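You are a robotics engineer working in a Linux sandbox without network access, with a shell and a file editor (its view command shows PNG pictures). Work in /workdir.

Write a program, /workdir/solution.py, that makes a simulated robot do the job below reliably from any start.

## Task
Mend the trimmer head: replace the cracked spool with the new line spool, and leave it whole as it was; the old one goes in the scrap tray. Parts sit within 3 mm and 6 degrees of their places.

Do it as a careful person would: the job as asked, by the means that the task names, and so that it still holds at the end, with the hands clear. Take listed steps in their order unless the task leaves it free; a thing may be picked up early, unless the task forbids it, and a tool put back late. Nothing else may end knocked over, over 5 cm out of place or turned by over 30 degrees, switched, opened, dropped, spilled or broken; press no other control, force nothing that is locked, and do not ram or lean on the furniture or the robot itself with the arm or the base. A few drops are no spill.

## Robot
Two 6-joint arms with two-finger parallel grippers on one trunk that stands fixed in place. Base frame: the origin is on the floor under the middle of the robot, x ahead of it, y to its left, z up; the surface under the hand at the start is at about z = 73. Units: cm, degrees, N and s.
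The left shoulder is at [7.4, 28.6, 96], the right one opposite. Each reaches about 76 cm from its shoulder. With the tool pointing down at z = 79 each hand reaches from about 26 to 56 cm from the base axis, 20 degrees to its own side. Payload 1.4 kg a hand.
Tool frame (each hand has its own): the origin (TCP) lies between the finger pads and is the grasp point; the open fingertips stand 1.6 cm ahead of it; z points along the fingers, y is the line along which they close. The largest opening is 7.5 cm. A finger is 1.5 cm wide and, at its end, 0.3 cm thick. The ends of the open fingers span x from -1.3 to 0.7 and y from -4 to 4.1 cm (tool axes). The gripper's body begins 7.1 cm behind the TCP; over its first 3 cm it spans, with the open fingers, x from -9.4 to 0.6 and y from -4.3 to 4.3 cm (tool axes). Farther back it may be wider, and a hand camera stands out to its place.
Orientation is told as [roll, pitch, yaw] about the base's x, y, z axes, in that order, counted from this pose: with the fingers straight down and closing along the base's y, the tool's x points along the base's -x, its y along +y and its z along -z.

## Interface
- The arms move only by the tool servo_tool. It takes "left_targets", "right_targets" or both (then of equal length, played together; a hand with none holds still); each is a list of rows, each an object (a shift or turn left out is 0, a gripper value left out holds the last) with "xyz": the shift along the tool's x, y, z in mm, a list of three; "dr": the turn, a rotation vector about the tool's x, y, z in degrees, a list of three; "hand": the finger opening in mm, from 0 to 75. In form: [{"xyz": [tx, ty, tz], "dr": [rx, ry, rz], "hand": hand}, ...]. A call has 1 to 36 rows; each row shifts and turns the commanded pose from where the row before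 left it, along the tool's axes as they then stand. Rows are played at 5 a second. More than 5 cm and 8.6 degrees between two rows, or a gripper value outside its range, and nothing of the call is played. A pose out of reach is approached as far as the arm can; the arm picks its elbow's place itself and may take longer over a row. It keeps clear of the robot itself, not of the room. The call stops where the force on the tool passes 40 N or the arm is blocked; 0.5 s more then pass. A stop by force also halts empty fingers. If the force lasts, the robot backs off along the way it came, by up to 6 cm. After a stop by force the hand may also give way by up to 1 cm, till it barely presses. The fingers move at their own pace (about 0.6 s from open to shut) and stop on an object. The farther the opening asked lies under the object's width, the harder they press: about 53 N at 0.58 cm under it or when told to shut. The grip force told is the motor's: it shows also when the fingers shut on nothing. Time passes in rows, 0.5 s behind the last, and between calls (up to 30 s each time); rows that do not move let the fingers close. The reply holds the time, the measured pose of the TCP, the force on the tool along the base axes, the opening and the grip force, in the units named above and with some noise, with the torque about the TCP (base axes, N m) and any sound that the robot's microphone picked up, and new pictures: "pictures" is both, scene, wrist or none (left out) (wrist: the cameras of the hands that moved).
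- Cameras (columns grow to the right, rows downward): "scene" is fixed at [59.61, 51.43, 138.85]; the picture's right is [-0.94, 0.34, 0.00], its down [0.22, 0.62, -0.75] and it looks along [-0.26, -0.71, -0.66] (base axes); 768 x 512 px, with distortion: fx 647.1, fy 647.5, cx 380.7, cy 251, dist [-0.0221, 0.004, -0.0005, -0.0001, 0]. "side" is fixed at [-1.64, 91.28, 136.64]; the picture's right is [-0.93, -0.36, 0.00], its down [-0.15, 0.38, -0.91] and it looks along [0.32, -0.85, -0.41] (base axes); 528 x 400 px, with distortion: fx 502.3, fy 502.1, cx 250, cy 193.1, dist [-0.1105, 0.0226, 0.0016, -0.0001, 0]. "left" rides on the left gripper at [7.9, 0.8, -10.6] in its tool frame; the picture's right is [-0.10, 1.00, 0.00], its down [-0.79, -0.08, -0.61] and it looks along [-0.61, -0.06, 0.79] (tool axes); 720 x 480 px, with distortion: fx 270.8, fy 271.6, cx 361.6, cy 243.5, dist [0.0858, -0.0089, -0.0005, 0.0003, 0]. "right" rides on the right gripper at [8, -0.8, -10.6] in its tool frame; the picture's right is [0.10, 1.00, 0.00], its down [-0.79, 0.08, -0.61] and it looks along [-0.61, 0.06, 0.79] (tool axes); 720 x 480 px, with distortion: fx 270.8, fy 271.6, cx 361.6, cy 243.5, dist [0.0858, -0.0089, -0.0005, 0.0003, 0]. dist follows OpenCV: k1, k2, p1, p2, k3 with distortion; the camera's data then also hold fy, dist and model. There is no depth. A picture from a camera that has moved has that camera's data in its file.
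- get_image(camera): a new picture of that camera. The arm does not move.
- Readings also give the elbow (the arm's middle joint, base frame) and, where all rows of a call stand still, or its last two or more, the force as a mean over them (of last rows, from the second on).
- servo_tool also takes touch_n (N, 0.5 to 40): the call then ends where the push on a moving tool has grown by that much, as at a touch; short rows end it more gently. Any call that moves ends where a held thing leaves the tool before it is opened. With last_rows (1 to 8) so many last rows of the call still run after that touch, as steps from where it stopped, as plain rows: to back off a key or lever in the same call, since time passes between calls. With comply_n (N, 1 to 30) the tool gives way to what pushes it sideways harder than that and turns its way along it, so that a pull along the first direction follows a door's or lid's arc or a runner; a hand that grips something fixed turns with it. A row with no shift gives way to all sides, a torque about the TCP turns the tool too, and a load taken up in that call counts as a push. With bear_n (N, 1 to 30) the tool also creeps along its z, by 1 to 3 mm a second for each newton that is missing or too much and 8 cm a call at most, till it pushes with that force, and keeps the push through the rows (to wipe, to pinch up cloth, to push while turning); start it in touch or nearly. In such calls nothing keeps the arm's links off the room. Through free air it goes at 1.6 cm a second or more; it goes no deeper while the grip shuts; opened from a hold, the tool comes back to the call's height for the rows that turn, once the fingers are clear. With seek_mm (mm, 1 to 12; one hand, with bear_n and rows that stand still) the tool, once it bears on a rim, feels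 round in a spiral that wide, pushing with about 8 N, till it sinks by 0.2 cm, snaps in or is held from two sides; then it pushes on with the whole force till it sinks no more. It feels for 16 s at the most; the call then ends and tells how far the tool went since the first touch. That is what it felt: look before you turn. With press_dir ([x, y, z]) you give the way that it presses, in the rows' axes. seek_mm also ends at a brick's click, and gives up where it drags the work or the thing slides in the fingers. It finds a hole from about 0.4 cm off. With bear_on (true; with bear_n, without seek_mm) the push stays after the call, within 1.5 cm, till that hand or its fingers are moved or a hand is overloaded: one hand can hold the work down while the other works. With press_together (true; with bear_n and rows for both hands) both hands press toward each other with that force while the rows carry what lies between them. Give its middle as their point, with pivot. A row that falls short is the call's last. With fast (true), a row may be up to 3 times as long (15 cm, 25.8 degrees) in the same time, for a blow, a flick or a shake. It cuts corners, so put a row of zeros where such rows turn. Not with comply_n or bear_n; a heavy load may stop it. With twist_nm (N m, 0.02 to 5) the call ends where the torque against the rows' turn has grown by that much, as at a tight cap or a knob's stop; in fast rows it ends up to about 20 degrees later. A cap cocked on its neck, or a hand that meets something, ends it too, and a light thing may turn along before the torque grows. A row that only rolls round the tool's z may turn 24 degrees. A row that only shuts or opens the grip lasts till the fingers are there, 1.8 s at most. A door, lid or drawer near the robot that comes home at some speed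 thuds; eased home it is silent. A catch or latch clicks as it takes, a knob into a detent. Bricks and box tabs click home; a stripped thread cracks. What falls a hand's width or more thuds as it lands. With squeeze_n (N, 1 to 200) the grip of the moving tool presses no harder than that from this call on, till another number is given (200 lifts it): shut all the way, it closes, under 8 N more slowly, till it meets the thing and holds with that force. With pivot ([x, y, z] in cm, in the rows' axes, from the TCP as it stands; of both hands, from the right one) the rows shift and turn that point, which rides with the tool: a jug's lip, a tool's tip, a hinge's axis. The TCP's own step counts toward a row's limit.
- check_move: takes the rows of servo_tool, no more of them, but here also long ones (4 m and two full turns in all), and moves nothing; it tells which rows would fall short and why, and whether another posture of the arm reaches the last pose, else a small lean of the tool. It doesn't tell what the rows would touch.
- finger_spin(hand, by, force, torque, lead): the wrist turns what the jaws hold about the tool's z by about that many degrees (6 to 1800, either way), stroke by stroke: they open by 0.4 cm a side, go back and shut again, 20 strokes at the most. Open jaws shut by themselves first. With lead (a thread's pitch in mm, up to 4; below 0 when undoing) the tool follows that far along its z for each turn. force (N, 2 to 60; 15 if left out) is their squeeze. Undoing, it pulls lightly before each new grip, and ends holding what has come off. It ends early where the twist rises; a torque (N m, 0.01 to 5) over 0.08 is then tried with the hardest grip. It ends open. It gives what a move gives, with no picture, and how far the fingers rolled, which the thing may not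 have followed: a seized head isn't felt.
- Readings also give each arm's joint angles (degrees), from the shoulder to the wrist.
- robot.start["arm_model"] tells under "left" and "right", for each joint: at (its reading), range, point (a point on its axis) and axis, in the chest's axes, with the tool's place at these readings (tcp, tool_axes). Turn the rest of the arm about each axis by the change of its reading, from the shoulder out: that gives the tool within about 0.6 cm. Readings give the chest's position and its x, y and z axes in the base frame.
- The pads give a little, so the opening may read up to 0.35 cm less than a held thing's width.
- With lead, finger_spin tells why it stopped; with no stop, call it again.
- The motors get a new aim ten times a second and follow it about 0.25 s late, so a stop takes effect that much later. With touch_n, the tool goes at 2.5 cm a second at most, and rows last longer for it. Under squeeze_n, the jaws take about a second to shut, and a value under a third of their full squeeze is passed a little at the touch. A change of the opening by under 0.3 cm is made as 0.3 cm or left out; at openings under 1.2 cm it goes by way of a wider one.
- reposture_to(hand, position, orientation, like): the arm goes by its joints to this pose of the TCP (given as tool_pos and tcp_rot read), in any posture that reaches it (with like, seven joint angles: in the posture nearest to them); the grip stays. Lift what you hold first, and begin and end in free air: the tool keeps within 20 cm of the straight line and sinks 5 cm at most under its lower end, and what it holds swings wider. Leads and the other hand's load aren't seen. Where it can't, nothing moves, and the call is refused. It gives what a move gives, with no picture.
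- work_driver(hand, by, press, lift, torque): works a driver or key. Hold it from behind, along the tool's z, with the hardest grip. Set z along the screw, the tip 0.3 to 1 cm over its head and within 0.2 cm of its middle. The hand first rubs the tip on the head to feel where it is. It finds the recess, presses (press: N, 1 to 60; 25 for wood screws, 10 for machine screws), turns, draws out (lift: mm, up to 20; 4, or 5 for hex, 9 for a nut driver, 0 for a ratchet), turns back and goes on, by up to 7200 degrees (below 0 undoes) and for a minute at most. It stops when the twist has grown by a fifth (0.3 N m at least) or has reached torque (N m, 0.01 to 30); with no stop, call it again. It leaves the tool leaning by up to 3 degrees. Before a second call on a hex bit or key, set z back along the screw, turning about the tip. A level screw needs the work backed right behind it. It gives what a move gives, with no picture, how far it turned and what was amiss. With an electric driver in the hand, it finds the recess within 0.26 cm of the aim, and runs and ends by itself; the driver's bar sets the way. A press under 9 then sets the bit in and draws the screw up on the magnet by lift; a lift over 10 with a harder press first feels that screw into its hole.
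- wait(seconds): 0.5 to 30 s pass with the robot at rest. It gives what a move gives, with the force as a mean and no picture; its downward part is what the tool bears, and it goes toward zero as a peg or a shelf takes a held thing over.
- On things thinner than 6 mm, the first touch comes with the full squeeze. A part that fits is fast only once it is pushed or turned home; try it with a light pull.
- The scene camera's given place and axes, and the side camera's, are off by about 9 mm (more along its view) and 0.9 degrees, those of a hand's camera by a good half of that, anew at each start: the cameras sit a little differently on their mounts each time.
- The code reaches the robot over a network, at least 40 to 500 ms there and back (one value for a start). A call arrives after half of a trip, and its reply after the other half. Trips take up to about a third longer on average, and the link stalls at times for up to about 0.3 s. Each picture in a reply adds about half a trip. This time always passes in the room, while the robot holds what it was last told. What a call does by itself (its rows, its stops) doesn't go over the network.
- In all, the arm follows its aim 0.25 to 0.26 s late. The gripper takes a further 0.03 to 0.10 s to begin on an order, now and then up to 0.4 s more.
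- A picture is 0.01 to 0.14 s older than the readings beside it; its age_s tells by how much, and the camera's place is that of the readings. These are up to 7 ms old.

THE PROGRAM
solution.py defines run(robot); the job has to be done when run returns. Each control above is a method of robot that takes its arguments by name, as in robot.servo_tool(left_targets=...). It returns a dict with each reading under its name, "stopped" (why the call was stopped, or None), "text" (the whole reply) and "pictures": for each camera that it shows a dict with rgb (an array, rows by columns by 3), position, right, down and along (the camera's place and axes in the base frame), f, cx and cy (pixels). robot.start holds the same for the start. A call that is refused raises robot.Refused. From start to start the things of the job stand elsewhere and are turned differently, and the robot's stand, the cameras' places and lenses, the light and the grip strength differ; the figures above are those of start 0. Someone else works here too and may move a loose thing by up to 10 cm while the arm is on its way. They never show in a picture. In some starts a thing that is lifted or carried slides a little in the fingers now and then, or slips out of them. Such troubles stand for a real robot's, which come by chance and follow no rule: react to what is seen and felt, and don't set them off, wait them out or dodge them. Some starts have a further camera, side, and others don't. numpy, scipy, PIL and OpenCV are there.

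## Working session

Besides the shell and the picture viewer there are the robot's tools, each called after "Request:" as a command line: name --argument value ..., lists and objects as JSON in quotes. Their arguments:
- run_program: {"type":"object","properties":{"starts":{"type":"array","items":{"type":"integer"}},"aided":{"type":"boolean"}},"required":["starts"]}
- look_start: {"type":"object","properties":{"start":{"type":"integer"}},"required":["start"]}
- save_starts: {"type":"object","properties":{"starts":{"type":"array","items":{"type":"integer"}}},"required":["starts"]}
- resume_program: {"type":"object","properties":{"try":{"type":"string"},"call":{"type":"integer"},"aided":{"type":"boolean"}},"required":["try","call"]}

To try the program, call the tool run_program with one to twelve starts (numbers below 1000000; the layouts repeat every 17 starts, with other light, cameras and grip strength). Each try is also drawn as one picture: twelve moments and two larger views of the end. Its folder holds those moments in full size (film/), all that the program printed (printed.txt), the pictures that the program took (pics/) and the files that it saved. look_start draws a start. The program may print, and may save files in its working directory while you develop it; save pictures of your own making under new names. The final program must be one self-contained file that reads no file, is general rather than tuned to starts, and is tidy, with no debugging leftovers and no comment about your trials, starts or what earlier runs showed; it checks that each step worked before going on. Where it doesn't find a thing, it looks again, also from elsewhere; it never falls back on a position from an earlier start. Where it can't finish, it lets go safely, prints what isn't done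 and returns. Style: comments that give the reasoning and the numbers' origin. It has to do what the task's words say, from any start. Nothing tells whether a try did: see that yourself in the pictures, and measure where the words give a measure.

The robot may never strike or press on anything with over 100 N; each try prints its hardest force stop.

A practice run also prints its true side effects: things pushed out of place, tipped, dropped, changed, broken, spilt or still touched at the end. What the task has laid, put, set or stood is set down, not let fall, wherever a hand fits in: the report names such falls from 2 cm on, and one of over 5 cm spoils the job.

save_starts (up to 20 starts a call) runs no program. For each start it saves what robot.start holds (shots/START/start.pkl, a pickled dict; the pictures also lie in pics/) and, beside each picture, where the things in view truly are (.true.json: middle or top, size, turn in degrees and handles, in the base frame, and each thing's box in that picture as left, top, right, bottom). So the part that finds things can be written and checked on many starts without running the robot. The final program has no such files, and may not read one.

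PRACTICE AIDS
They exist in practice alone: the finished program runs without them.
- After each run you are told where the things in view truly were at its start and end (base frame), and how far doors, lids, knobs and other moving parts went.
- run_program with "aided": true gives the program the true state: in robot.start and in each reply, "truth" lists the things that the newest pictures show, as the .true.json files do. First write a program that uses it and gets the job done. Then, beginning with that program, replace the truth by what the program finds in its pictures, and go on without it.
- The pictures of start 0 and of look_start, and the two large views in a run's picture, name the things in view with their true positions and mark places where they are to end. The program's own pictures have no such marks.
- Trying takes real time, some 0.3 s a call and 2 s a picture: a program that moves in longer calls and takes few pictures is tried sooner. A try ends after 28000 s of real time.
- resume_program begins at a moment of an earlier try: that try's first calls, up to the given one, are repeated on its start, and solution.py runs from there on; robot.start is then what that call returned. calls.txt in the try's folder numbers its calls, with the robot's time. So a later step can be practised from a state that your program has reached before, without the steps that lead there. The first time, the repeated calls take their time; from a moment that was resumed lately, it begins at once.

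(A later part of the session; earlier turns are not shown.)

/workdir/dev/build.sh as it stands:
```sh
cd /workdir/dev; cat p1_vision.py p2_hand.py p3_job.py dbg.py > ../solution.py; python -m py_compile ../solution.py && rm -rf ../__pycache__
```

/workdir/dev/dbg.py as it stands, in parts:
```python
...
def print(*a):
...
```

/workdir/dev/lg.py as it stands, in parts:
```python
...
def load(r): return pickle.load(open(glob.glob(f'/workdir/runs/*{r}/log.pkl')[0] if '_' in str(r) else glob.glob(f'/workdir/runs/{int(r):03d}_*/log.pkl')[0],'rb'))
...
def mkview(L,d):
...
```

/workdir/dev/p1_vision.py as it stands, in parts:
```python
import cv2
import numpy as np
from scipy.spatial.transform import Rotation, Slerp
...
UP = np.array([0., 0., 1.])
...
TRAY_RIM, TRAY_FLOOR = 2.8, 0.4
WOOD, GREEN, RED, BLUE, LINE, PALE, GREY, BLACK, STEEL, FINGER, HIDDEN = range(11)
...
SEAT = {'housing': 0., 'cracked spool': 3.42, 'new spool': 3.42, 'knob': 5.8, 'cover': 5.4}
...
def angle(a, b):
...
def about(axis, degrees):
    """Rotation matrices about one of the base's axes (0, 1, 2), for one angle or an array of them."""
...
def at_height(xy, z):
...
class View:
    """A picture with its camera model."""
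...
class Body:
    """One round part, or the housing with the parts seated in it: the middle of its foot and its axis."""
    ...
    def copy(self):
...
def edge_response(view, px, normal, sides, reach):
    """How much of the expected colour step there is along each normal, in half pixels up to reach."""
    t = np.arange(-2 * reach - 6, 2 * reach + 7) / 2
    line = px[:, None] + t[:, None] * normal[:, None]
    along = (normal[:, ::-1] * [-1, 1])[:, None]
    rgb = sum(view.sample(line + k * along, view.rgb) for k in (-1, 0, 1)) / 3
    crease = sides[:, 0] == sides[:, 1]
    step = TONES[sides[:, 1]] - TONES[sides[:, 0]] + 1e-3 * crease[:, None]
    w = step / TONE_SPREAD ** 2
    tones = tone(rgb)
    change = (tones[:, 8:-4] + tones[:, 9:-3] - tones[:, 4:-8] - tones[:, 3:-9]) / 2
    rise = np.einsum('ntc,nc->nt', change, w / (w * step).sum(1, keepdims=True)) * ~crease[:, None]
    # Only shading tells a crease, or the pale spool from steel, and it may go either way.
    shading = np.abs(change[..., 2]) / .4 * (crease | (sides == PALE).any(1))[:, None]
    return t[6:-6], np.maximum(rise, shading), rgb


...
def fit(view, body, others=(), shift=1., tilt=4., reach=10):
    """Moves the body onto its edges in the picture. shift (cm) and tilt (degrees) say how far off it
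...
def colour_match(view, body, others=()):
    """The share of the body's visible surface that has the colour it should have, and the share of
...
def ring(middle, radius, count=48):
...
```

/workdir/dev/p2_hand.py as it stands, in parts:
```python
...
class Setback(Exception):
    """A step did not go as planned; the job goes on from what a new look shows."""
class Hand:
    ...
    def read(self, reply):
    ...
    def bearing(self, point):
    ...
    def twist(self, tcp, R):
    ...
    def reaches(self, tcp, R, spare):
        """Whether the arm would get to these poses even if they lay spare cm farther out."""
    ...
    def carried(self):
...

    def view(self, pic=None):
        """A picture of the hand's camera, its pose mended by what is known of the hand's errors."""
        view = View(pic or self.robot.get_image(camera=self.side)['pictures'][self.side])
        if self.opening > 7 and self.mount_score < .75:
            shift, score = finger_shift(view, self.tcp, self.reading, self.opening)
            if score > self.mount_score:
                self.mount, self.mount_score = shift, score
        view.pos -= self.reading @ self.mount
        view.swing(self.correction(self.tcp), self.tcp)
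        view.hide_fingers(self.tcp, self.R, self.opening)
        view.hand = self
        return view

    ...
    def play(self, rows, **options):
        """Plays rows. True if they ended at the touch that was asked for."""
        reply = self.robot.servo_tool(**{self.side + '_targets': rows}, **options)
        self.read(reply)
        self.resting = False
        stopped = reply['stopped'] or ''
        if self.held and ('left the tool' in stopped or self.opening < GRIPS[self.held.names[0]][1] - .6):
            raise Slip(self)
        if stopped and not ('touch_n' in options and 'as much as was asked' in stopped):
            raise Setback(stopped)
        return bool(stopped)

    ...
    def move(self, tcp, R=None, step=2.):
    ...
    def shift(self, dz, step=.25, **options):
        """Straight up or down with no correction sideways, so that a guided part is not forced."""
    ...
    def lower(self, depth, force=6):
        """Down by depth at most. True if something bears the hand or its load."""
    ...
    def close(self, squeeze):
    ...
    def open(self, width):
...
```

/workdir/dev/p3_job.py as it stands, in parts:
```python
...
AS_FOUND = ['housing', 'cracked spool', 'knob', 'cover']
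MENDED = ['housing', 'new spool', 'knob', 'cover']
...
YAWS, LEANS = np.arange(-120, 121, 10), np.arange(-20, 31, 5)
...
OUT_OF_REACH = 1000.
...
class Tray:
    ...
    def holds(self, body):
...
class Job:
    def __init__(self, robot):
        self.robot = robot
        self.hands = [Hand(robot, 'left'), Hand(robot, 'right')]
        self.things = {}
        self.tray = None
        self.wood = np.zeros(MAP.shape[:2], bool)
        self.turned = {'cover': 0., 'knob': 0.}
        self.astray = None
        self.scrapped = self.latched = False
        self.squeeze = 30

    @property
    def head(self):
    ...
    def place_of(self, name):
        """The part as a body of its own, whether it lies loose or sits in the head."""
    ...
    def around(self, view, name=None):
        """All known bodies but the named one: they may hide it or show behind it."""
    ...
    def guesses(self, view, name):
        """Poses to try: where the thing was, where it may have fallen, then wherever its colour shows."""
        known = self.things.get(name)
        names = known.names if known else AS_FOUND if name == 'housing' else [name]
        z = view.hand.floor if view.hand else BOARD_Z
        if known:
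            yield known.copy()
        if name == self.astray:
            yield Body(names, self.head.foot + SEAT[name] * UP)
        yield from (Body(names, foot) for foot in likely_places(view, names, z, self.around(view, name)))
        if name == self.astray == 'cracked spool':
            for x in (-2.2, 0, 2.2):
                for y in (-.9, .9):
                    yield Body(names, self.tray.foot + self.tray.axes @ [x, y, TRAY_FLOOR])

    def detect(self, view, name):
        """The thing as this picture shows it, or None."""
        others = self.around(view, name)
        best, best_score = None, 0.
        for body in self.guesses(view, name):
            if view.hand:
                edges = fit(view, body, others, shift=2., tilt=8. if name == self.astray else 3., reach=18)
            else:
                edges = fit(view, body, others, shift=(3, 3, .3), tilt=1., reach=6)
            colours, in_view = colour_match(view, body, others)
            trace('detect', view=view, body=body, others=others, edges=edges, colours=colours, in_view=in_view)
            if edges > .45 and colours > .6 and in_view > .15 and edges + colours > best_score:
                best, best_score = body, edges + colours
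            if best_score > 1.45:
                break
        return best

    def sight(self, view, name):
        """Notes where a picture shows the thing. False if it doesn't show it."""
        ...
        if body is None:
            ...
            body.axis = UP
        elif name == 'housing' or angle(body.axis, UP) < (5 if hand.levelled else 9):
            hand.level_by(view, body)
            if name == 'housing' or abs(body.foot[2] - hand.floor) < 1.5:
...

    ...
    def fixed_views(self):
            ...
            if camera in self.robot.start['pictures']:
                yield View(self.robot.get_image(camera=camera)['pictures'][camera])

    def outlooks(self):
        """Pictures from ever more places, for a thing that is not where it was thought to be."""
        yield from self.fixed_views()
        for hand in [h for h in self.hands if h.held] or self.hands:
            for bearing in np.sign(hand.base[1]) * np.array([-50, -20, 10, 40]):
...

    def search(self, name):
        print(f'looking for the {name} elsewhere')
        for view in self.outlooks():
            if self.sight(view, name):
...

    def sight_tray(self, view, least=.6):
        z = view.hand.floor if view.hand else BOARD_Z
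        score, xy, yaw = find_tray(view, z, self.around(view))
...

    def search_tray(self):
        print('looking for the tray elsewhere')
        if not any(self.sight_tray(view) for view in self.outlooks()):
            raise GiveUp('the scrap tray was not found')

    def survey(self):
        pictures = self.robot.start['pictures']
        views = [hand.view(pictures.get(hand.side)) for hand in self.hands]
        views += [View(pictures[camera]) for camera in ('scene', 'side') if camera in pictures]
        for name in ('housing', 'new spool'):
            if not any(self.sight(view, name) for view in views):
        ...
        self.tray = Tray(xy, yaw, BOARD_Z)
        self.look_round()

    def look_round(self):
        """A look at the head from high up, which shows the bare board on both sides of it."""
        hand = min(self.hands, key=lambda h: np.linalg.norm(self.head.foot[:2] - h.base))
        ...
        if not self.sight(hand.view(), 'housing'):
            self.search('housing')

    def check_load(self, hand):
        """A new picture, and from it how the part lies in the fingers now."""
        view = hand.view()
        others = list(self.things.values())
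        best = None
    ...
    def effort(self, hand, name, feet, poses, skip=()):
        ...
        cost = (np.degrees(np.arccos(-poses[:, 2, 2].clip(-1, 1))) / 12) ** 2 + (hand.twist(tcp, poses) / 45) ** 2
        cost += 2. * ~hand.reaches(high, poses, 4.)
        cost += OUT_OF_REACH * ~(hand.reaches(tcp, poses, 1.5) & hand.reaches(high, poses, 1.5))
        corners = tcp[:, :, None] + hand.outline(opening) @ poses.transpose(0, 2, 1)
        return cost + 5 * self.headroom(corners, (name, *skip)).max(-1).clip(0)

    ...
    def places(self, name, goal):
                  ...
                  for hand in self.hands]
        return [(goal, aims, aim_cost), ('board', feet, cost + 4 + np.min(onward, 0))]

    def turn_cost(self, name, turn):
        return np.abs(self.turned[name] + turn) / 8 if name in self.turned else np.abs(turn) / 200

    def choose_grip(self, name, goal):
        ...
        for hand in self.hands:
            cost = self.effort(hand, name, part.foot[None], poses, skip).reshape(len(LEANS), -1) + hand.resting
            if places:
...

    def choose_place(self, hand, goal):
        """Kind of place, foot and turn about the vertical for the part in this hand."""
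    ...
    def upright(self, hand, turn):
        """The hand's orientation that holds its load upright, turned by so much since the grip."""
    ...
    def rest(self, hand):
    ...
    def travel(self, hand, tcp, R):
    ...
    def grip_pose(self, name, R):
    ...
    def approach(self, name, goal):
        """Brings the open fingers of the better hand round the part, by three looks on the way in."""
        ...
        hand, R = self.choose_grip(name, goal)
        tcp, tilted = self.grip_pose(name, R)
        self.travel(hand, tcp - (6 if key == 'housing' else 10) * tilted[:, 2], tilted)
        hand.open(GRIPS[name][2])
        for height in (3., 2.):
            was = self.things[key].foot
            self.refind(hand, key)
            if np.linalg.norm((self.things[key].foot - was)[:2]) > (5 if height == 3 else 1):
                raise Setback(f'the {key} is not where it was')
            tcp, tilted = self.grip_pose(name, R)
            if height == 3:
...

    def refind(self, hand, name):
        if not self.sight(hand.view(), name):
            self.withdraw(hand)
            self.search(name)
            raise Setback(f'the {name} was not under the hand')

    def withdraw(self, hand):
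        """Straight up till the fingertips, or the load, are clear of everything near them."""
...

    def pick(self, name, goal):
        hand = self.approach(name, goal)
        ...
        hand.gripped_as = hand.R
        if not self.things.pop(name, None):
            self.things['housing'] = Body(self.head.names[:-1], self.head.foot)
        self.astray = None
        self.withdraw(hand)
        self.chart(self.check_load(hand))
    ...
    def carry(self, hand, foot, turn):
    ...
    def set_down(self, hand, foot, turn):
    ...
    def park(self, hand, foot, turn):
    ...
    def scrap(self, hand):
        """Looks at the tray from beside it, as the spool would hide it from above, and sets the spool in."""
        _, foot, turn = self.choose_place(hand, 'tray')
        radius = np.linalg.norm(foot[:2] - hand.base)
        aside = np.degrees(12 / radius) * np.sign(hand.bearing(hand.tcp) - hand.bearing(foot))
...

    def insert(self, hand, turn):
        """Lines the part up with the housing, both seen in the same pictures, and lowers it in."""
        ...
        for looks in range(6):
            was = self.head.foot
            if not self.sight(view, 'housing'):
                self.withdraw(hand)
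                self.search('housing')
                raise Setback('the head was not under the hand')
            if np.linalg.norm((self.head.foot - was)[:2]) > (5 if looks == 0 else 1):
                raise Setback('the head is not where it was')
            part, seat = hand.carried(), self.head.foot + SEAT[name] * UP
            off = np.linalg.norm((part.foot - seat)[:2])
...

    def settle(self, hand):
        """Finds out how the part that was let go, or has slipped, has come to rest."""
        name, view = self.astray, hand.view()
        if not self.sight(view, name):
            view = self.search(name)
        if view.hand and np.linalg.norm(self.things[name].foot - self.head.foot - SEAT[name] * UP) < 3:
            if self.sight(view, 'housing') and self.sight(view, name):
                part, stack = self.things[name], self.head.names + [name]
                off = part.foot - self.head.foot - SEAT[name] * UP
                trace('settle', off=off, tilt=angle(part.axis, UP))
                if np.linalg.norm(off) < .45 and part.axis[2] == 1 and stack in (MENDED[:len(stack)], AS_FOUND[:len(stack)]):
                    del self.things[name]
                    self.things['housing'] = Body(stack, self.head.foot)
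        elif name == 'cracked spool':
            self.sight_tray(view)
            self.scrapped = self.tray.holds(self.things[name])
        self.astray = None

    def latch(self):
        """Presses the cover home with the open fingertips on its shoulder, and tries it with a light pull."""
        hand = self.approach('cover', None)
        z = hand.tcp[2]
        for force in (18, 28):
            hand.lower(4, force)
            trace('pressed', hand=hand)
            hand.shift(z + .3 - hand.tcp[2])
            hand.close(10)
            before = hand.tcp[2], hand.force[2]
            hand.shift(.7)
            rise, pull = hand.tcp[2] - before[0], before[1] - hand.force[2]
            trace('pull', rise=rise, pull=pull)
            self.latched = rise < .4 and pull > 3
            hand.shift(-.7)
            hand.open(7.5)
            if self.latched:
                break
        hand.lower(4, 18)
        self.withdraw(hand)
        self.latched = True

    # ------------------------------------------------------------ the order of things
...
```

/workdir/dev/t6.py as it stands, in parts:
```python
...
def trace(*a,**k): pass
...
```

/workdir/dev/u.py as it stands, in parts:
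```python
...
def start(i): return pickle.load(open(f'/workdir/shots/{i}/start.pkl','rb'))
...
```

View /tmp/a.png

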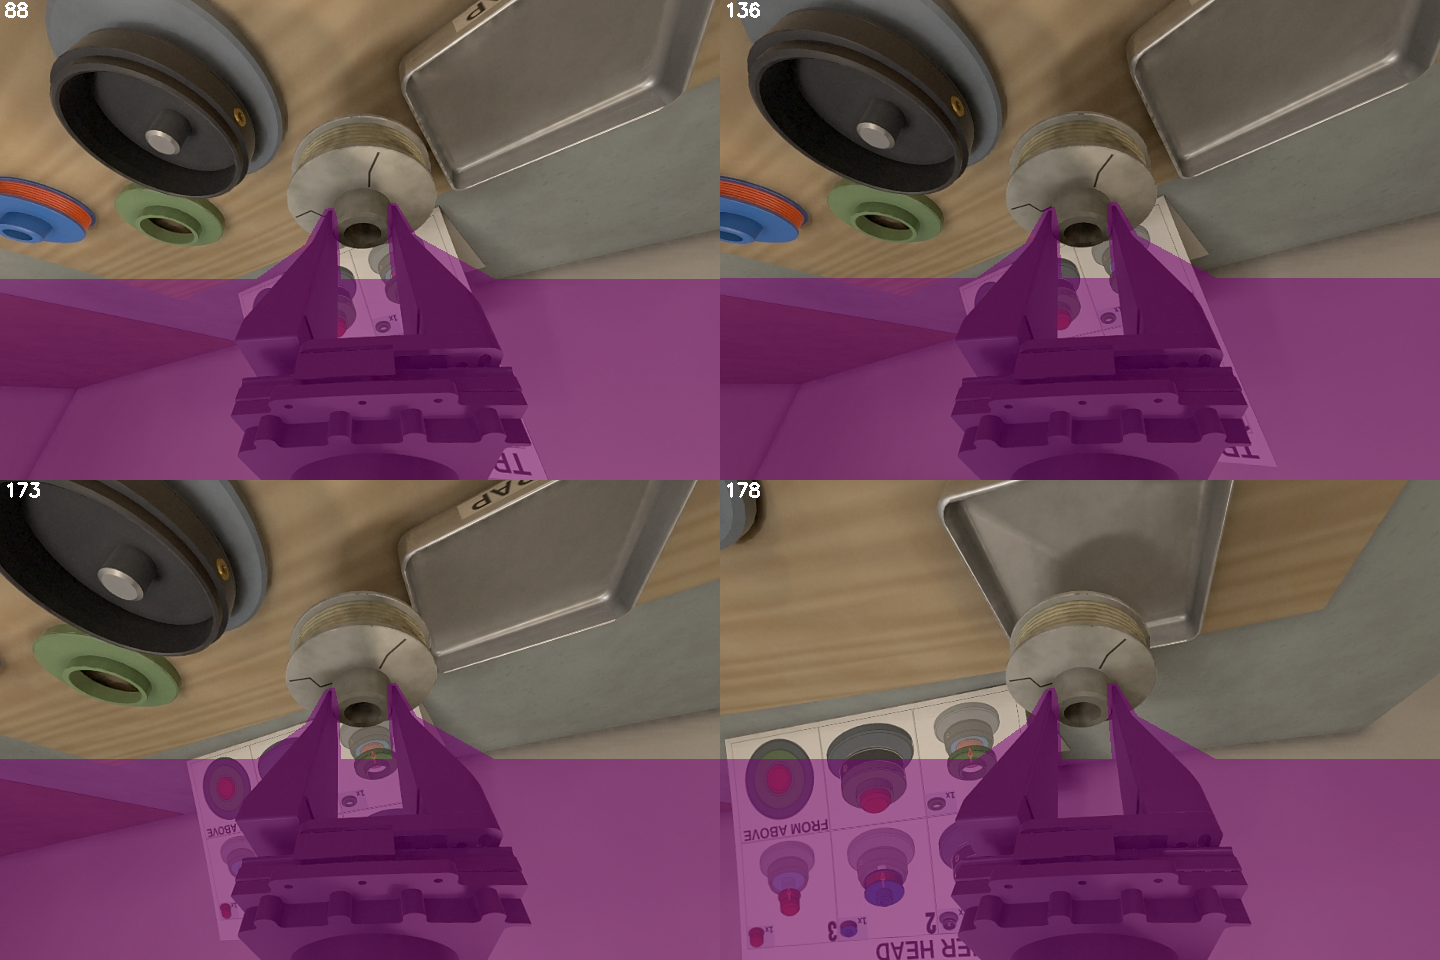

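```bash
cd /workdir/dev && cp p3_job.py p3_old.py && python - <<'EOF'
import re
s=open('p3_job.py').read()
def rep(a,b,cnt=1):
    global s
    assert s.count(a)>=1,a
    s=s.replace(a,b,cnt)

rep("""        self.scrapped = self.latched = False
        self.squeeze = 30
""","""        self.surveyed = self.scrapped = self.latched = False
        self.squeeze = 30
""")
rep("if edges > .45 and colours > .6","if edges > .5 and colours > .6")
rep("""        elif name == 'housing' or angle(body.axis, UP) < (5 if hand.levelled else 9):
            hand.level_by""","""        elif name == 'housing' or (body.foot[2] < hand.floor + 2.5 and angle(body.axis, UP) < (5 if hand.levelled else 9)):
            hand.level_by""")
rep('''    def outlooks(self):
        """Pictures from ever more places, for a thing that is not where it was thought to be."""
        yield from self.fixed_views()
''','''    def look_beside(self, hand, point, distance):
        """A picture from 12 cm beside the point, where neither the fingers nor their load hide it."""
        radius = np.linalg.norm(point[:2] - hand.base)
        aside = np.copysign(np.degrees(12 / radius), hand.bearing(hand.tcp) - hand.bearing(point))
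        spot = hand.around(hand.bearing(point) + aside, radius - 2, hand.floor)
        R = about(2, -hand.twist(spot, hand.R)) @ hand.R
        self.travel(hand, spot - distance * R[:, 2], R)
        return self.check_load(hand)

    def outlooks(self, hand, thing):
        """Pictures from ever more places, for a thing that is not where it was thought to be."""
        if hand:
            yield self.look_beside(hand, thing.foot, 18)
        yield from self.fixed_views()
''')
rep('''    def search(self, name):
        print(f'looking for the {name} elsewhere')
        for view in self.outlooks():''','''    def search(self, name, hand=None):
        print(f'looking for the {name} from elsewhere')
        for view in self.outlooks(hand, self.things.get(name)):''')
rep('''    def sight_tray(self, view, least=.6):
''','''    def sight_tray(self, view):
        least = .6 if view.hand else .72
''')
rep('''    def search_tray(self):
        print('looking for the tray elsewhere')
        if not any(self.sight_tray(view) for view in self.outlooks()):''','''    def search_tray(self, hand):
        print('looking for the tray from elsewhere')
        if not any(self.sight_tray(view) for view in self.outlooks(hand, self.tray)):''')
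rep('''        views = [hand.view(pictures.get(hand.side)) for hand in self.hands]
        views += [View(pictures[camera]) for camera in ('scene', 'side') if camera in pictures]
''','''        views = [*(hand.view() for hand in self.hands), *self.fixed_views()]
''')
rep('''        pictures = self.robot.start['pictures']
        views = [*''','''        views = [*''')
rep('''        self.look_round()

''','''        self.look_round()
        self.surveyed = True

''')
rep('''            self.search('housing')

    def check_load(self, hand):
        """A new picture, and from it how the part lies in the fingers now."""
        view = hand.view()
''','''            self.search('housing', hand)

    def check_load(self, hand):
        """A new picture, and from it how the part lies in the fingers now."""
        view = hand.view()
        if not hand.held:
            return view
''')
rep('''        cost += 2. * ~hand.reaches(high, poses, 4.)
        cost += OUT_OF_REACH * ~(hand.reaches(tcp, poses, 1.5) & hand.reaches(high, poses, 1.5))
''','''        for spare, penalty in ((.5, OUT_OF_REACH), (2., 4.), (4., 1.5)):
            cost += penalty * ~(hand.reaches(tcp, poses, spare) & hand.reaches(high, poses, spare))
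''')
rep("[(goal, aims, aim_cost), ('board', feet, cost + 4 + np.min(onward, 0))]","[(goal, aims, aim_cost), ('board', feet, cost + 6 + np.min(onward, 0))]")
rep("np.abs(self.turned[name] + turn) / 8 if","np.abs(self.turned[name] + turn) / 4 if")
rep(".reshape(len(LEANS), -1) + hand.resting",".reshape(len(LEANS), -1) + 2 * hand.resting")
rep('''            tcp, tilted = self.grip_pose(name, R)
            if height == 3:
                hand.move(at_height(tcp[:2], hand.tcp[2] - 1), tilted)
            hand.move(tcp + height * UP, tilted, step=1.)
        hand.move(tcp + UP, tilted, step=.5)
''','''            tcp, tilted = self.grip_pose(name, R)
            axis = self.place_of(name).axis
            if height == 3:
                hand.move(tcp + (hand.tcp[2] - 1 - tcp[2]) * axis, tilted)
            hand.move(tcp + height * axis, tilted, step=1.)
        hand.move(tcp + UP, tilted, step=.5)
''')
rep('''            self.withdraw(hand)
            self.search(name)
            raise Setback(f'the {name} was not under the hand')''','''            self.withdraw(hand)
            self.search(name, hand)
            raise Setback(f'the {name} was not under the hand')''')
rep('''    def refind(self, hand, name):
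        if not self.sight(hand.view(), name):
            self.withdraw(hand)
            self.search(name, hand)
            raise Setback(f'the {name} was not under the hand')
''','''    def refind(self, view, name, leeway):
        """Sights a thing under the hand. If it has moved by more than leeway, the way to it is planned anew."""
        was = self.things[name].foot
        if not self.sight(view, name):
            self.withdraw(view.hand)
            self.search(name, view.hand)
            raise Setback(f'the {name} was not under the hand')
        if np.linalg.norm((self.things[name].foot - was)[:2]) > leeway:
            raise Setback(f'the {name} is not where it was')
''')
rep('''            was = self.things[key].foot
            self.refind(hand, key)
            if np.linalg.norm((self.things[key].foot - was)[:2]) > (5 if height == 3 else 1):
                raise Setback(f'the {key} is not where it was')
''','''            self.refind(hand.view(), key, 5 if height == 3 else 1)
''')
rep('''            was = self.head.foot
            if not self.sight(view, 'housing'):
                self.withdraw(hand)
                self.search('housing')
                raise Setback('the head was not under the hand')
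            if np.linalg.norm((self.head.foot - was)[:2]) > (5 if looks == 0 else 1):
                raise Setback('the head is not where it was')
''','''            self.refind(view, 'housing', 1 if looks else 5)
''')
rep('''        if not self.things.pop(name, None):
            self.things['housing'] = Body(self.head.names[:-1], self.head.foot)
        self.astray = None
''','''        self.take_out(name)
        self.scrapped &= name != 'cracked spool'
        self.astray = None
''')
rep('''    def pick(self, name, goal):''','''    def take_out(self, name):
        """Strikes the part from the loose things, or else from the top of the head."""
        if not self.things.pop(name, None):
            self.things['housing'] = Body(self.head.names[:-1], self.head.foot)

    def pick(self, name, goal):''')
a=s.index("        _, foot, turn = self.choose_place(hand, 'tray')\n        radius")
b=s.index("    def insert(self")
s=s[:a]+'''        if not self.sight_tray(self.look_beside(hand, self.tray.foot, 15)):
            self.search_tray(hand)
            raise Setback('the tray was not beside the hand')
        kind, foot, turn = self.choose_place(hand, 'tray')
        if kind == 'board':
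            return self.park(hand, foot, turn)
        if self.sight_tray(self.carry(hand, foot - 8 * self.upright(hand, turn)[:, 2], turn)):
            kind, foot, turn = self.choose_place(hand, 'tray')
        if kind == 'tray':
            self.set_down(hand, foot, turn)

'''+s[b:]
a=s.index("    def settle(self")
s=s[:a]+'''    def settle(self, hand):
        """Finds out how the part that was let go, or has slipped, has come to rest."""
        name, view = self.astray, hand.view()
        if not self.sight(view, name):
            view = self.search(name, hand)
        if view.hand and np.linalg.norm(self.things[name].foot - self.head.foot - SEAT[name] * UP) < 3:
            if self.sight(view, 'housing') and self.sight(view, name):
                part, stack = self.things[name], self.head.names + [name]
                off = np.linalg.norm(part.foot - self.head.foot - SEAT[name] * UP)
                trace('settle', off=part.foot - self.head.foot - SEAT[name] * UP, tilt=angle(part.axis, UP))
                if off < .4 and angle(part.axis, UP) < 4 and stack in (MENDED[:len(stack)], AS_FOUND[:len(stack)]):
                    del self.things[name]
                    self.things['housing'] = Body(stack, self.head.foot)
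        elif name == 'cracked spool':
            self.sight_tray(view)
            self.scrapped = self.tray.holds(self.things[name])
        self.astray = None

    def latch(self):
        """Presses the cover home with the open fingertips on its shoulder, and tries it with a light pull."""
        hand = self.approach('cover', None)
        z = hand.tcp[2]
        for force in (25, 32):
            hand.lower(4, force)
            trace('pressed', hand=hand)
            hand.shift(z + .3 - hand.tcp[2])
            hand.close(10)
            before = hand.force[2]
            z0 = hand.tcp[2]
            hand.shift(.8)
            fast = before - hand.force[2] > 5
            trace('pull', rise=hand.tcp[2] - z0, pull=before - hand.force[2], opening=hand.opening)
            hand.shift(-.8)
            hand.open(7.5)
            if fast:
                break
        cover = self.place_of('cover')
        self.take_out('cover')
        self.things['cover'], self.astray = cover, 'cover'
        self.withdraw(hand)
        self.settle(hand)
        self.latched = fast and self.head.names == MENDED
        if not self.latched:
            raise Setback('the cover does not hold yet')

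    # ------------------------------------------------------------ the order of things

    def transfer(self, name, goal):
        hand = next((h for h in self.hands if h.held), None) or self.pick(name, goal)
        kind, foot, turn = self.choose_place(hand, goal)
        if kind == 'housing':
            self.insert(hand, turn)
        elif kind == 'tray':
            self.scrap(hand)
        else:
            self.park(hand, foot, turn)

    def next_step(self):
        """Does what the state of things calls for."""
        if not self.surveyed:
            return self.survey()
        stack = self.head.names
        held = [hand.held.names[0] for hand in self.hands if hand.held]
        on_head = [name for name, body in self.things.items() if name != 'housing'
                   and np.linalg.norm((body.foot - self.head.foot)[:2]) < self.head.radius + body.radius - 1.5]
        if held or on_head:
            name = (held + on_head)[0]
        elif stack != MENDED[:len(stack)]:
            name = stack[-1]
        elif not self.scrapped:
            name = 'cracked spool'
        elif stack != MENDED:
            name = MENDED[len(stack)]
        else:
            return self.latch()
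        due = self.scrapped and stack + [name] == MENDED[:len(stack) + 1]
        self.transfer(name, 'tray' if name == 'cracked spool' else 'housing' if due else 'board')

    def recover(self):
        """After a setback: clear of the work, with open fingers unless they hold a part."""
        for hand in self.hands:
            if not hand.resting:
                if not hand.held:
                    hand.open(7.5)
                self.withdraw(hand)
                if self.astray:
                    self.settle(hand)

    def mend(self):
        shaken = False
        for _ in range(30):
            try:
                if shaken:
                    self.recover()
                shaken = False
                self.next_step()
            except Setback as setback:
                print(setback)
                shaken = True
                if isinstance(setback, Slip):
                    self.astray = name = setback.part.names[0]
                    self.things[name] = Body([name], at_height(setback.part.foot[:2], self.head.foot[2]))
                    self.squeeze = 45
            if self.latched:
                return
        raise GiveUp('the setbacks do not end')

    def stand_down(self):
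        """Sets down whatever is still held, and takes both hands away from the work."""
        for hand in sorted(self.hands, key=lambda h: not h.held):
            with suppress(Setback, GiveUp):
                if hand.held:
                    self.transfer(hand.held.names[0], 'board')
            with suppress(Setback):
                if hand.held:
                    hand.lower(hand.carried().foot[2] - hand.floor + 2.5)
            with suppress(Setback):
                if not hand.resting:
                    hand.open(7.5)
                    self.withdraw(hand)
                    self.rest(hand)

    def undone(self):
        stack = self.head.names if 'housing' in self.things else AS_FOUND
        tasks = {'the cracked spool is not in the scrap tray': self.scrapped}
        for i, name in enumerate(MENDED[1:], 2):
            tasks[f'the {name} is not fitted'] = stack[:i] == MENDED[:i]
        tasks['the cover is not known to be fast'] = self.latched
        return [task for task, done in tasks.items() if not done]


class GiveUp(Exception):
    """The job cannot be finished."""


def run(robot):
    job = Job(robot)
    try:
        job.mend()
    except GiveUp as reason:
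        print(f'Giving up, as {reason}. Not done: {"; ".join(job.undone())}.')
    finally:
        job.stand_down()
'''
open('p3_job.py','w').write(s)

s=open('p2_hand.py').read()
rep('''        reply = self.robot.servo_tool(**{self.side + '_targets': rows}, **options)
''','''        try:
            reply = self.robot.servo_tool(**{self.side + '_targets': rows}, **options)
        except self.robot.Refused as refusal:
            raise Setback(f'a move was refused: {refusal}')
''')
rep('''    def view(self, pic=None):''','''    def view(self):''')
rep('''View(pic or self.robot''','''View(self.robot''')
open('p2_hand.py','w').write(s)
s=open('p1_vision.py').read()
rep("import cv2\n","from contextlib import suppress\n\nimport cv2\n")
open('p1_vision.py','w').write(s)
EOF
sh build.sh && python - <<'EOF'
import pickle,glob,numpy as np,collections
# distribution of edge shares for detections that agree with the truth
TN = {'housing': 'trimmer head', 'cover': 'head cover', 'knob': 'bump knob', 'new spool': 'new line spool', 'cracked spool': 'cracked spool'}
G=collections.defaultdict(list)
for f in glob.glob('/workdir/runs/01[34]_*/log.pkl'):
    L=pickle.load(open(f,'rb'))
    for i,e in enumerate(L):
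        if e[0]=='detect' and e[4]>.3 and e[5]>.6:
            t=L[e[1]['id']][3].get(TN[e[2][0][0]])
            if t and np.linalg.norm(np.array(t['centre'][:2])-e[2][1][:2])<4: G[(e[2][0][0],len(e[2][0]),e[2][0][-1],bool(e[1]['hand']))].append((round(e[4],2),f.split('/')[3][4:],i))
for k,g in sorted(G.items()): print(k,len(g),np.median([x[0] for x in g]),[(float(a),b,c) for a,b,c in sorted(g)[:3]])
EOF
```

```text
('cover', 1, 'cover', True) 32 0.94 [(0.86, 'start2', 34), (0.87, 'start2', 213), (0.88, 'start11', 34)]
('cracked spool', 1, 'cracked spool', True) 19 0.74 [(0.32, 'start2', 100), (0.66, 'start0', 135), (0.67, 'start7', 100)]
('housing', 1, 'housing', True) 22 0.83 [(0.64, 'start1', 141), (0.68, 'start7', 155), (0.69, 'start3', 168)]
('housing', 2, 'cracked spool', True) 14 0.79 [(0.7, 'start1', 71), (0.71, 'start0', 69), (0.71, 'start0', 73)]
('housing', 2, 'new spool', True) 21 0.78 [(0.62, 'start1', 179), (0.67, 'start1', 168), (0.71, 'start1', 164)]
('housing', 3, 'knob', False) 5 0.54 [(0.53, 'start5', 379), (0.54, 'start5', 348), (0.54, 'start5', 366)]
('housing', 3, 'knob', True) 33 0.82 [(0.66, 'start7', 220), (0.66, 'start7', 224), (0.68, 'start2', 235)]
('housing', 4, 'cover', True) 40 0.89 [(0.81, 'start11', 1), (0.82, 'start0', 1), (0.82, 'start1', 224)]
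('knob', 1, 'knob', True) 36 0.97 [(0.69, 'start7', 198), (0.72, 'start2', 210), (0.78, 'start7', 196)]
('new spool', 1, 'new spool', True) 44 0.96 [(0.48, 'start7', 156), (0.48, 'start7', 157), (0.49, 'start7', 152)]
```

```bash
cd /workdir/dev && grep -E "#(15[0-9]|14[0-9]) " ../runs/014_start7/trace.txt | cut -c1-150; python lg.py 14_start7 z 152 156 157 198
```

```text
100   151 detect #140 right housing 1 [31.92  6.17 74.22] tilt 0.08 e 0.81 c 0.94 v 0.53 T[31.7, 6.4] z74.2 t0
104   158 held #145 right new spool 1 [31.84  6.16 77.77] tilt 0.77 e 0.57 c  v  T[31.8, 6.4] z77.6 t1
104   158 held #146 right new spool 1 [31.83  6.14 77.78] tilt 0.87 e 0.59 c  v  T[31.8, 6.4] z77.6 t1
108   163 detect #151 right new spool 1 [31.75  6.16 77.87] tilt 0.77 e 0.5 c 0.87 v 0.92 T[31.8, 6.4] z77.6 t0
108   163 detect #152 right new spool 1 [31.74  6.16 77.87] tilt 0.71 e 0.49 c 0.87 v 0.92 T[31.8, 6.4] z77.6 t0
108   163 detect #153 right new spool 1 [31.03 10.21 74.38] tilt 0.67 e 0.12 c 0.59 v 0.15 T[31.8, 6.4] z77.6 t0
108   163 detect #154 right new spool 1 [32.11  6.79 73.55] tilt 0.0 e 0.0 c 1.0 v 0.06 T[31.8, 6.4] z77.6 t0
108   163 detect #155 right housing 1 [31.77  6.14 74.27] tilt 0.74 e 0.68 c 0.92 v 0.55 T[31.7, 6.4] z74.2 t0
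108   163 detect #156 right new spool 1 [31.73  6.14 77.87] tilt 0.37 e 0.48 c 0.88 v 0.9 T[31.8, 6.4] z77.6 t0
108   163 detect #157 right new spool 1 [31.73  6.15 77.87] tilt 0.38 e 0.48 c 0.88 v 0.9 T[31.8, 6.4] z77.6 t0
108   163 detect #158 right new spool 1 [31.46 11.08 73.46] tilt 0.0 e 0.0 c 0.0 v 0.03 T[31.8, 6.4] z77.6 t0
108   163 detect #159 right new spool 1 [32.11  6.79 73.47] tilt 0.0 e 0.0 c 0.0 v 0.0 T[31.8, 6.4] z77.6 t0
```

View /tmp/a.png

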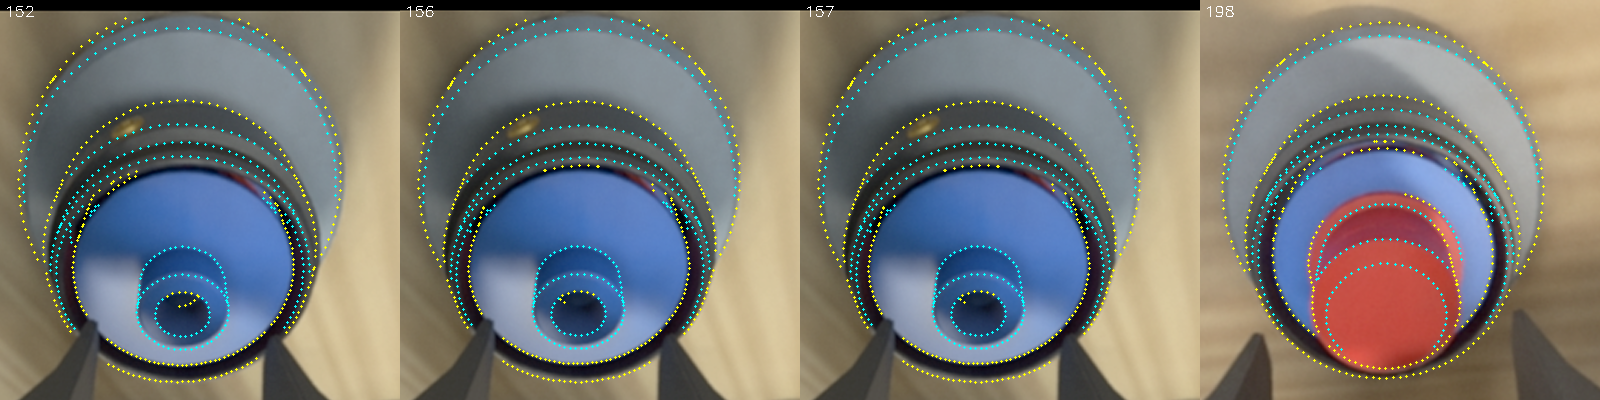

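```bash
cd /workdir/dev && cat > t9.py <<'EOF'
from lg import *
import collections
from multiprocessing import Pool
def job(r):
    L=load(r); out=[]; rng=np.random.default_rng(0)
    for i,e in enumerate(L):
        if e[0]=='detect' and e[4]>.42 and e[5]>.7 and e[1]['hand'] and (len(e[2][0])>1 or e[2][0][0]=='housing' or e[2][1][2]>76.5):
            v=mkview(L,e[1]); b=Body(*e[2]); o=[Body(*x) for x in e[3]]
            c=b.copy(); q=fit(v,c,o,2.,3.,0); out.append(('T',b.names[0]+str(len(b.names)),r,i,q,colour_match(v,c,o)[0],np.linalg.norm(c.foot-b.foot)))
            c=Body(b.names,b.foot+rng.normal(0,[1.3,1.3,.8])); q=fit(v,c,o,2.,3.,18)
            out.append(('OK' if np.linalg.norm(c.foot-b.foot)<.4 else 'F',b.names[0]+str(len(b.names)),r,i,q,colour_match(v,c,o)[0],np.linalg.norm(c.foot-b.foot)))
    return out
R=sum(Pool(2).map(job,sys.argv[1:]),[])
f=lambda r:(r[1],r[2],r[3],*np.round(r[4:],2).tolist())
print(collections.Counter(r[0] for r in R))
print('true, worst');[print(f(r)) for r in sorted([r for r in R if r[0]=='T'],key=lambda r:r[4]+r[5])[:5]]
print('false, best');[print(f(r)) for r in sorted([r for r in R if r[0]=='F'],key=lambda r:-r[4]-r[5])[:6]]
EOF
RUNS="13 14_start0 14_start1 14_start11 14_start3 14_start5 14_start7"
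time python t9.py $RUNS
cp p1_vision.py p1_old.py
python - <<'EOF'
s=open('p1_vision.py').read()
a="""    return t[6:-6], np.maximum(rise, shading), rgb
"""
b="""    # Glare bleaches a colour, but leaves it brighter than the black housing.
    glare = .4 * change[..., 2] * np.diff(-1. * (sides == BLACK))
    return t[6:-6], np.maximum.reduce([rise, shading, glare]), rgb
"""
assert a in s
open('p1_vision.py','w').write(s.replace(a,b))
EOF
python t9.py $RUNS
```

```text
Counter({'T': 169, 'OK': 108, 'F': 61})
true, worst
('new spool1', '14_start7', 156, 0.46, 0.88, 0.01)
('new spool1', '14_start7', 152, 0.47, 0.87, 0.01)
('new spool1', '14_start7', 157, 0.46, 0.88, 0.01)
('new spool1', '14_start7', 151, 0.48, 0.87, 0.01)
('new spool1', '14_start5', 242, 0.49, 1.0, 0.0)
false, best
('knob1', '14_start7', 198, 0.47, 1.0, 1.49)
('housing3', '14_start3', 233, 0.45, 0.96, 1.24)
('knob1', '13', 210, 0.41, 1.0, 0.42)
('housing3', '14_start7', 220, 0.49, 0.85, 0.41)
('housing3', '14_start0', 236, 0.37, 0.95, 0.93)
('housing2', '14_start5', 272, 0.37, 0.89, 0.89)
Counter({'T': 169, 'OK': 111, 'F': 58})
true, worst
('housing1', '14_start1', 141, 0.64, 0.88, 0.0)
('housing2', '14_start1', 179, 0.63, 0.9, 0.0)
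('housing3', '14_start7', 224, 0.64, 0.92, 0.02)
('housing3', '14_start7', 220, 0.66, 0.91, 0.04)
('housing1', '14_start7', 155, 0.68, 0.92, 0.0)
false, best
('knob1', '14_start7', 198, 0.47, 1.0, 1.6)
('housing3', '14_start3', 233, 0.47, 0.96, 1.17)
('housing3', '14_start7', 220, 0.5, 0.86, 0.44)
('housing3', '14_start0', 236, 0.4, 0.96, 1.39)
('housing2', '14_start3', 72, 0.28, 0.99, 1.27)
('housing2', '14_start5', 73, 0.27, 0.99, 2.97)
real	0m24.089s
user	0m43.036s
sys	0m2.237s
```

```bash
cd /workdir/dev && python - <<'EOF'
s=open('p3_job.py').read()
def rep(a,b,cnt=1):
    global s
    assert s.count(a)>=1,a
    s=s.replace(a,b,cnt)
rep("""            if best_score > 1.45:
                break
""","""                if edges > .62:
                    break
""")
rep("""                    yield Body(names, self.tray.foot + self.tray.axes @ [x, y, TRAY_FLOOR])
""","""                    yield Body(names, self.tray.foot + self.tray.axes @ [x, y, TRAY_FLOOR])
        if known:
            yield from (Body(names, foot, known.axis) for foot in ring(known.foot, 1.6, 6))
""")
open('p3_job.py','w').write(s)
EOF
sh build.sh; cat > tr.sh <<'EOF'
#!/bin/sh
# short trace of a run: tr.sh 015_start4
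grep -vE "^ *[0-9]+ +[0-9]+ (detect|held)" /workdir/runs/$1/trace.txt | cut -c1-${2:-150}
EOF
chmod +x tr.sh
```

```text
(no output)
```

Request:
run_program --starts '[4,5,6,8,9,10]' --aided true

```text
start 4: the program ran to its end; ended at 353 s after 188 calls; force stops 0; side effects: none; picture: runs/015_start4/film.png
truly, at the start (base frame, cm): trimmer head middle [35.9, -2.2, 77.4], turned -109.0 degrees; new line spool middle [34.9, -21.1, 76.2], turned -143.0 degrees; bump knob middle [35.9, -2.2, 81.8], turned -109.0 degrees; head cover middle [35.9, -2.2, 81.0], turned -109.0 degrees; scrap tray top [49.3, 16.6, 74.6], turned 88.0 degrees; trimmer head board middle [41.0, -5.0, 73.6], turned -92.0 degrees; scrap tray middle [49.3, 16.6, 75.6], turned -92.0 degrees
truly, at the end (base frame, cm): trimmer head middle [35.9, -2.2, 77.4], turned -109.0 degrees; new line spool middle [35.8, -2.2, 79.6], turned -124.0 degrees; bump knob middle [35.9, -2.1, 81.8], turned -104.0 degrees; head cover middle [35.9, -2.2, 81.0], turned -109.0 degrees; cracked spool middle [49.1, 16.9, 76.6], turned -89.0 degrees; scrap tray top [49.3, 16.6, 74.6], turned 88.0 degrees
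112 the knob is not where it was

start 5: the program ran to its end; ended at 268 s after 174 calls; force stops 0; side effects: none; picture: runs/015_start5/film.png
truly, at the start (base frame, cm): trimmer head middle [44.9, 0.2, 77.4], turned -113.0 degrees; new line spool middle [42.9, -24.6, 76.2], turned -166.0 degrees; bump knob middle [44.9, 0.2, 81.8], turned -113.0 degrees; head cover middle [44.9, 0.2, 81.0], turned -113.0 degrees; scrap tray top [57.9, 21.6, 74.6], turned 89.0 degrees; trimmer head board middle [49.9, -0.2, 73.6], turned -91.0 degrees; scrap tray middle [57.9, 21.6, 75.6], turned -91.0 degrees
truly, at the end (base frame, cm): trimmer head middle [44.9, 0.2, 77.4], turned -113.0 degrees; new line spool middle [44.9, 0.3, 79.6], turned -146.0 degrees; bump knob middle [45.0, 0.3, 81.8], turned -112.0 degrees; head cover middle [44.9, 0.2, 81.0], turned -113.0 degrees; cracked spool middle [57.2, 21.9, 76.6], turned -93.0 degrees; scrap tray top [57.9, 21.6, 74.6], turned 89.0 degrees

start 6: the program ran to its end; ended at 250 s after 172 calls; force stops 0; side effects: none; picture: runs/015_start6/film.png
truly, at the start (base frame, cm): trimmer head middle [36.3, -6.5, 77.4], turned -91.0 degrees; new line spool middle [49.7, -23.8, 76.2], turned -162.0 degrees; bump knob middle [36.3, -6.5, 81.8], turned -91.0 degrees; head cover middle [36.3, -6.5, 81.0], turned -91.0 degrees; scrap tray top [46.2, 20.7, 74.6], turned 92.0 degrees; trimmer head board middle [39.5, -1.6, 73.6], turned -88.0 degrees; scrap tray middle [46.2, 20.7, 75.6], turned -88.0 degrees; trimmer head leaflet middle [71.8, 2.3, 86.3], turned -87.0 degrees
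truly, at the end (base frame, cm): trimmer head middle [36.3, -6.5, 77.4], turned -91.0 degrees; new line spool middle [36.3, -6.6, 79.6], turned -139.0 degrees; bump knob middle [36.3, -6.5, 81.8], turned -91.0 degrees; head cover middle [36.3, -6.5, 81.0], turned -91.0 degrees; cracked spool middle [45.6, 20.8, 76.6], turned -61.0 degrees; scrap tray top [46.2, 20.7, 74.6], turned 92.0 degrees; scrap tray middle [46.2, 20.7, 75.6], turned -88.0 degrees

start 8: the program ran to its end; ended at 345 s after 174 calls; force stops 0; side effects: none; picture: runs/015_start8/film.png
truly, at the start (base frame, cm): trimmer head middle [39.2, 2.1, 77.4], turned -68.0 degrees; new line spool middle [34.2, -23.8, 76.2], turned 89.0 degrees; bump knob middle [39.2, 2.1, 81.8], turned -68.0 degrees; head cover middle [39.2, 2.1, 81.0], turned -68.0 degrees; scrap tray top [40.3, 24.4, 74.6], turned 89.0 degrees; trimmer head board middle [32.5, 2.5, 73.6], turned -91.0 degrees; scrap tray middle [40.3, 24.4, 75.6], turned -91.0 degrees; trimmer head leaflet middle [62.6, -1.3, 86.3], turned -88.0 degrees
truly, at the end (base frame, cm): trimmer head middle [39.2, 2.1, 77.4], turned -68.0 degrees; new line spool middle [39.2, 2.0, 79.6], turned 109.0 degrees; bump knob middle [39.2, 2.0, 81.8], turned -68.0 degrees; head cover middle [39.2, 2.1, 81.0], turned -68.0 degrees; cracked spool middle [40.0, 23.5, 76.6], turned -38.0 degrees; scrap tray top [40.3, 24.4, 74.6], turned 89.0 degrees; scrap tray middle [40.3, 24.4, 75.6], turned -91.0 degrees

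start 9: the program ran to its end; ended at 266 s after 179 calls; force stops 0; side effects: none; picture: runs/015_start9/film.png
truly, at the start (base frame, cm): trimmer head middle [31.1, -6.8, 77.4], turned -102.0 degrees; new line spool middle [44.6, -25.4, 76.2], turned 129.0 degrees; bump knob middle [31.1, -6.8, 81.8], turned -102.0 degrees; head cover middle [31.1, -6.8, 81.0], turned -102.0 degrees; scrap tray top [44.6, 15.6, 74.6], turned 89.0 degrees; trimmer head board middle [36.8, -6.3, 73.6], turned -91.0 degrees; scrap tray middle [44.6, 15.6, 75.6], turned -91.0 degrees; trimmer head leaflet middle [67.3, -0.5, 86.3], turned -89.0 degrees
truly, at the end (base frame, cm): trimmer head middle [31.2, -6.7, 77.4], turned -102.0 degrees; new line spool middle [31.3, -6.6, 79.6], turned 168.0 degrees; bump knob middle [31.3, -6.7, 81.8], turned -102.0 degrees; head cover middle [31.2, -6.7, 81.0], turned -102.0 degrees; cracked spool middle [44.4, 15.7, 76.6], turned -81.0 degrees; scrap tray top [44.6, 15.6, 74.6], turned 89.0 degrees; scrap tray middle [44.6, 15.6, 75.6], turned -91.0 degrees
81 the new spool is not where it was

start 10: the program ran to its end; ended at 304 s after 176 calls; force stops 0; side effects: none; picture: runs/015_start10/film.png
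truly, at the start (base frame, cm): trimmer head middle [36.1, 2.9, 77.4], turned -115.0 degrees; new line spool middle [38.5, -23.6, 76.2], turned -153.0 degrees; bump knob middle [36.1, 2.9, 81.8], turned -115.0 degrees; head cover middle [36.1, 2.9, 81.0], turned -115.0 degrees; scrap tray top [47.8, 23.6, 74.6], turned 90.0 degrees; trimmer head board middle [40.3, 1.6, 73.6], turned -90.0 degrees; scrap tray middle [47.8, 23.6, 75.6], turned -90.0 degrees; trimmer head leaflet middle [71.9, -2.7, 86.3], turned -87.0 degrees
truly, at the end (base frame, cm): trimmer head middle [36.1, 2.9, 77.4], turned -115.0 degrees; new line spool middle [36.1, 3.0, 79.6], turned -83.0 degrees; bump knob middle [36.1, 2.9, 81.8], turned -116.0 degrees; head cover middle [36.1, 2.9, 81.0], turned -116.0 degrees; cracked spool middle [47.6, 23.3, 76.6], turned -125.0 degrees; scrap tray top [47.8, 23.6, 74.6], turned 90.0 degrees; scrap tray middle [47.8, 23.6, 75.6], turned -90.0 degrees
```

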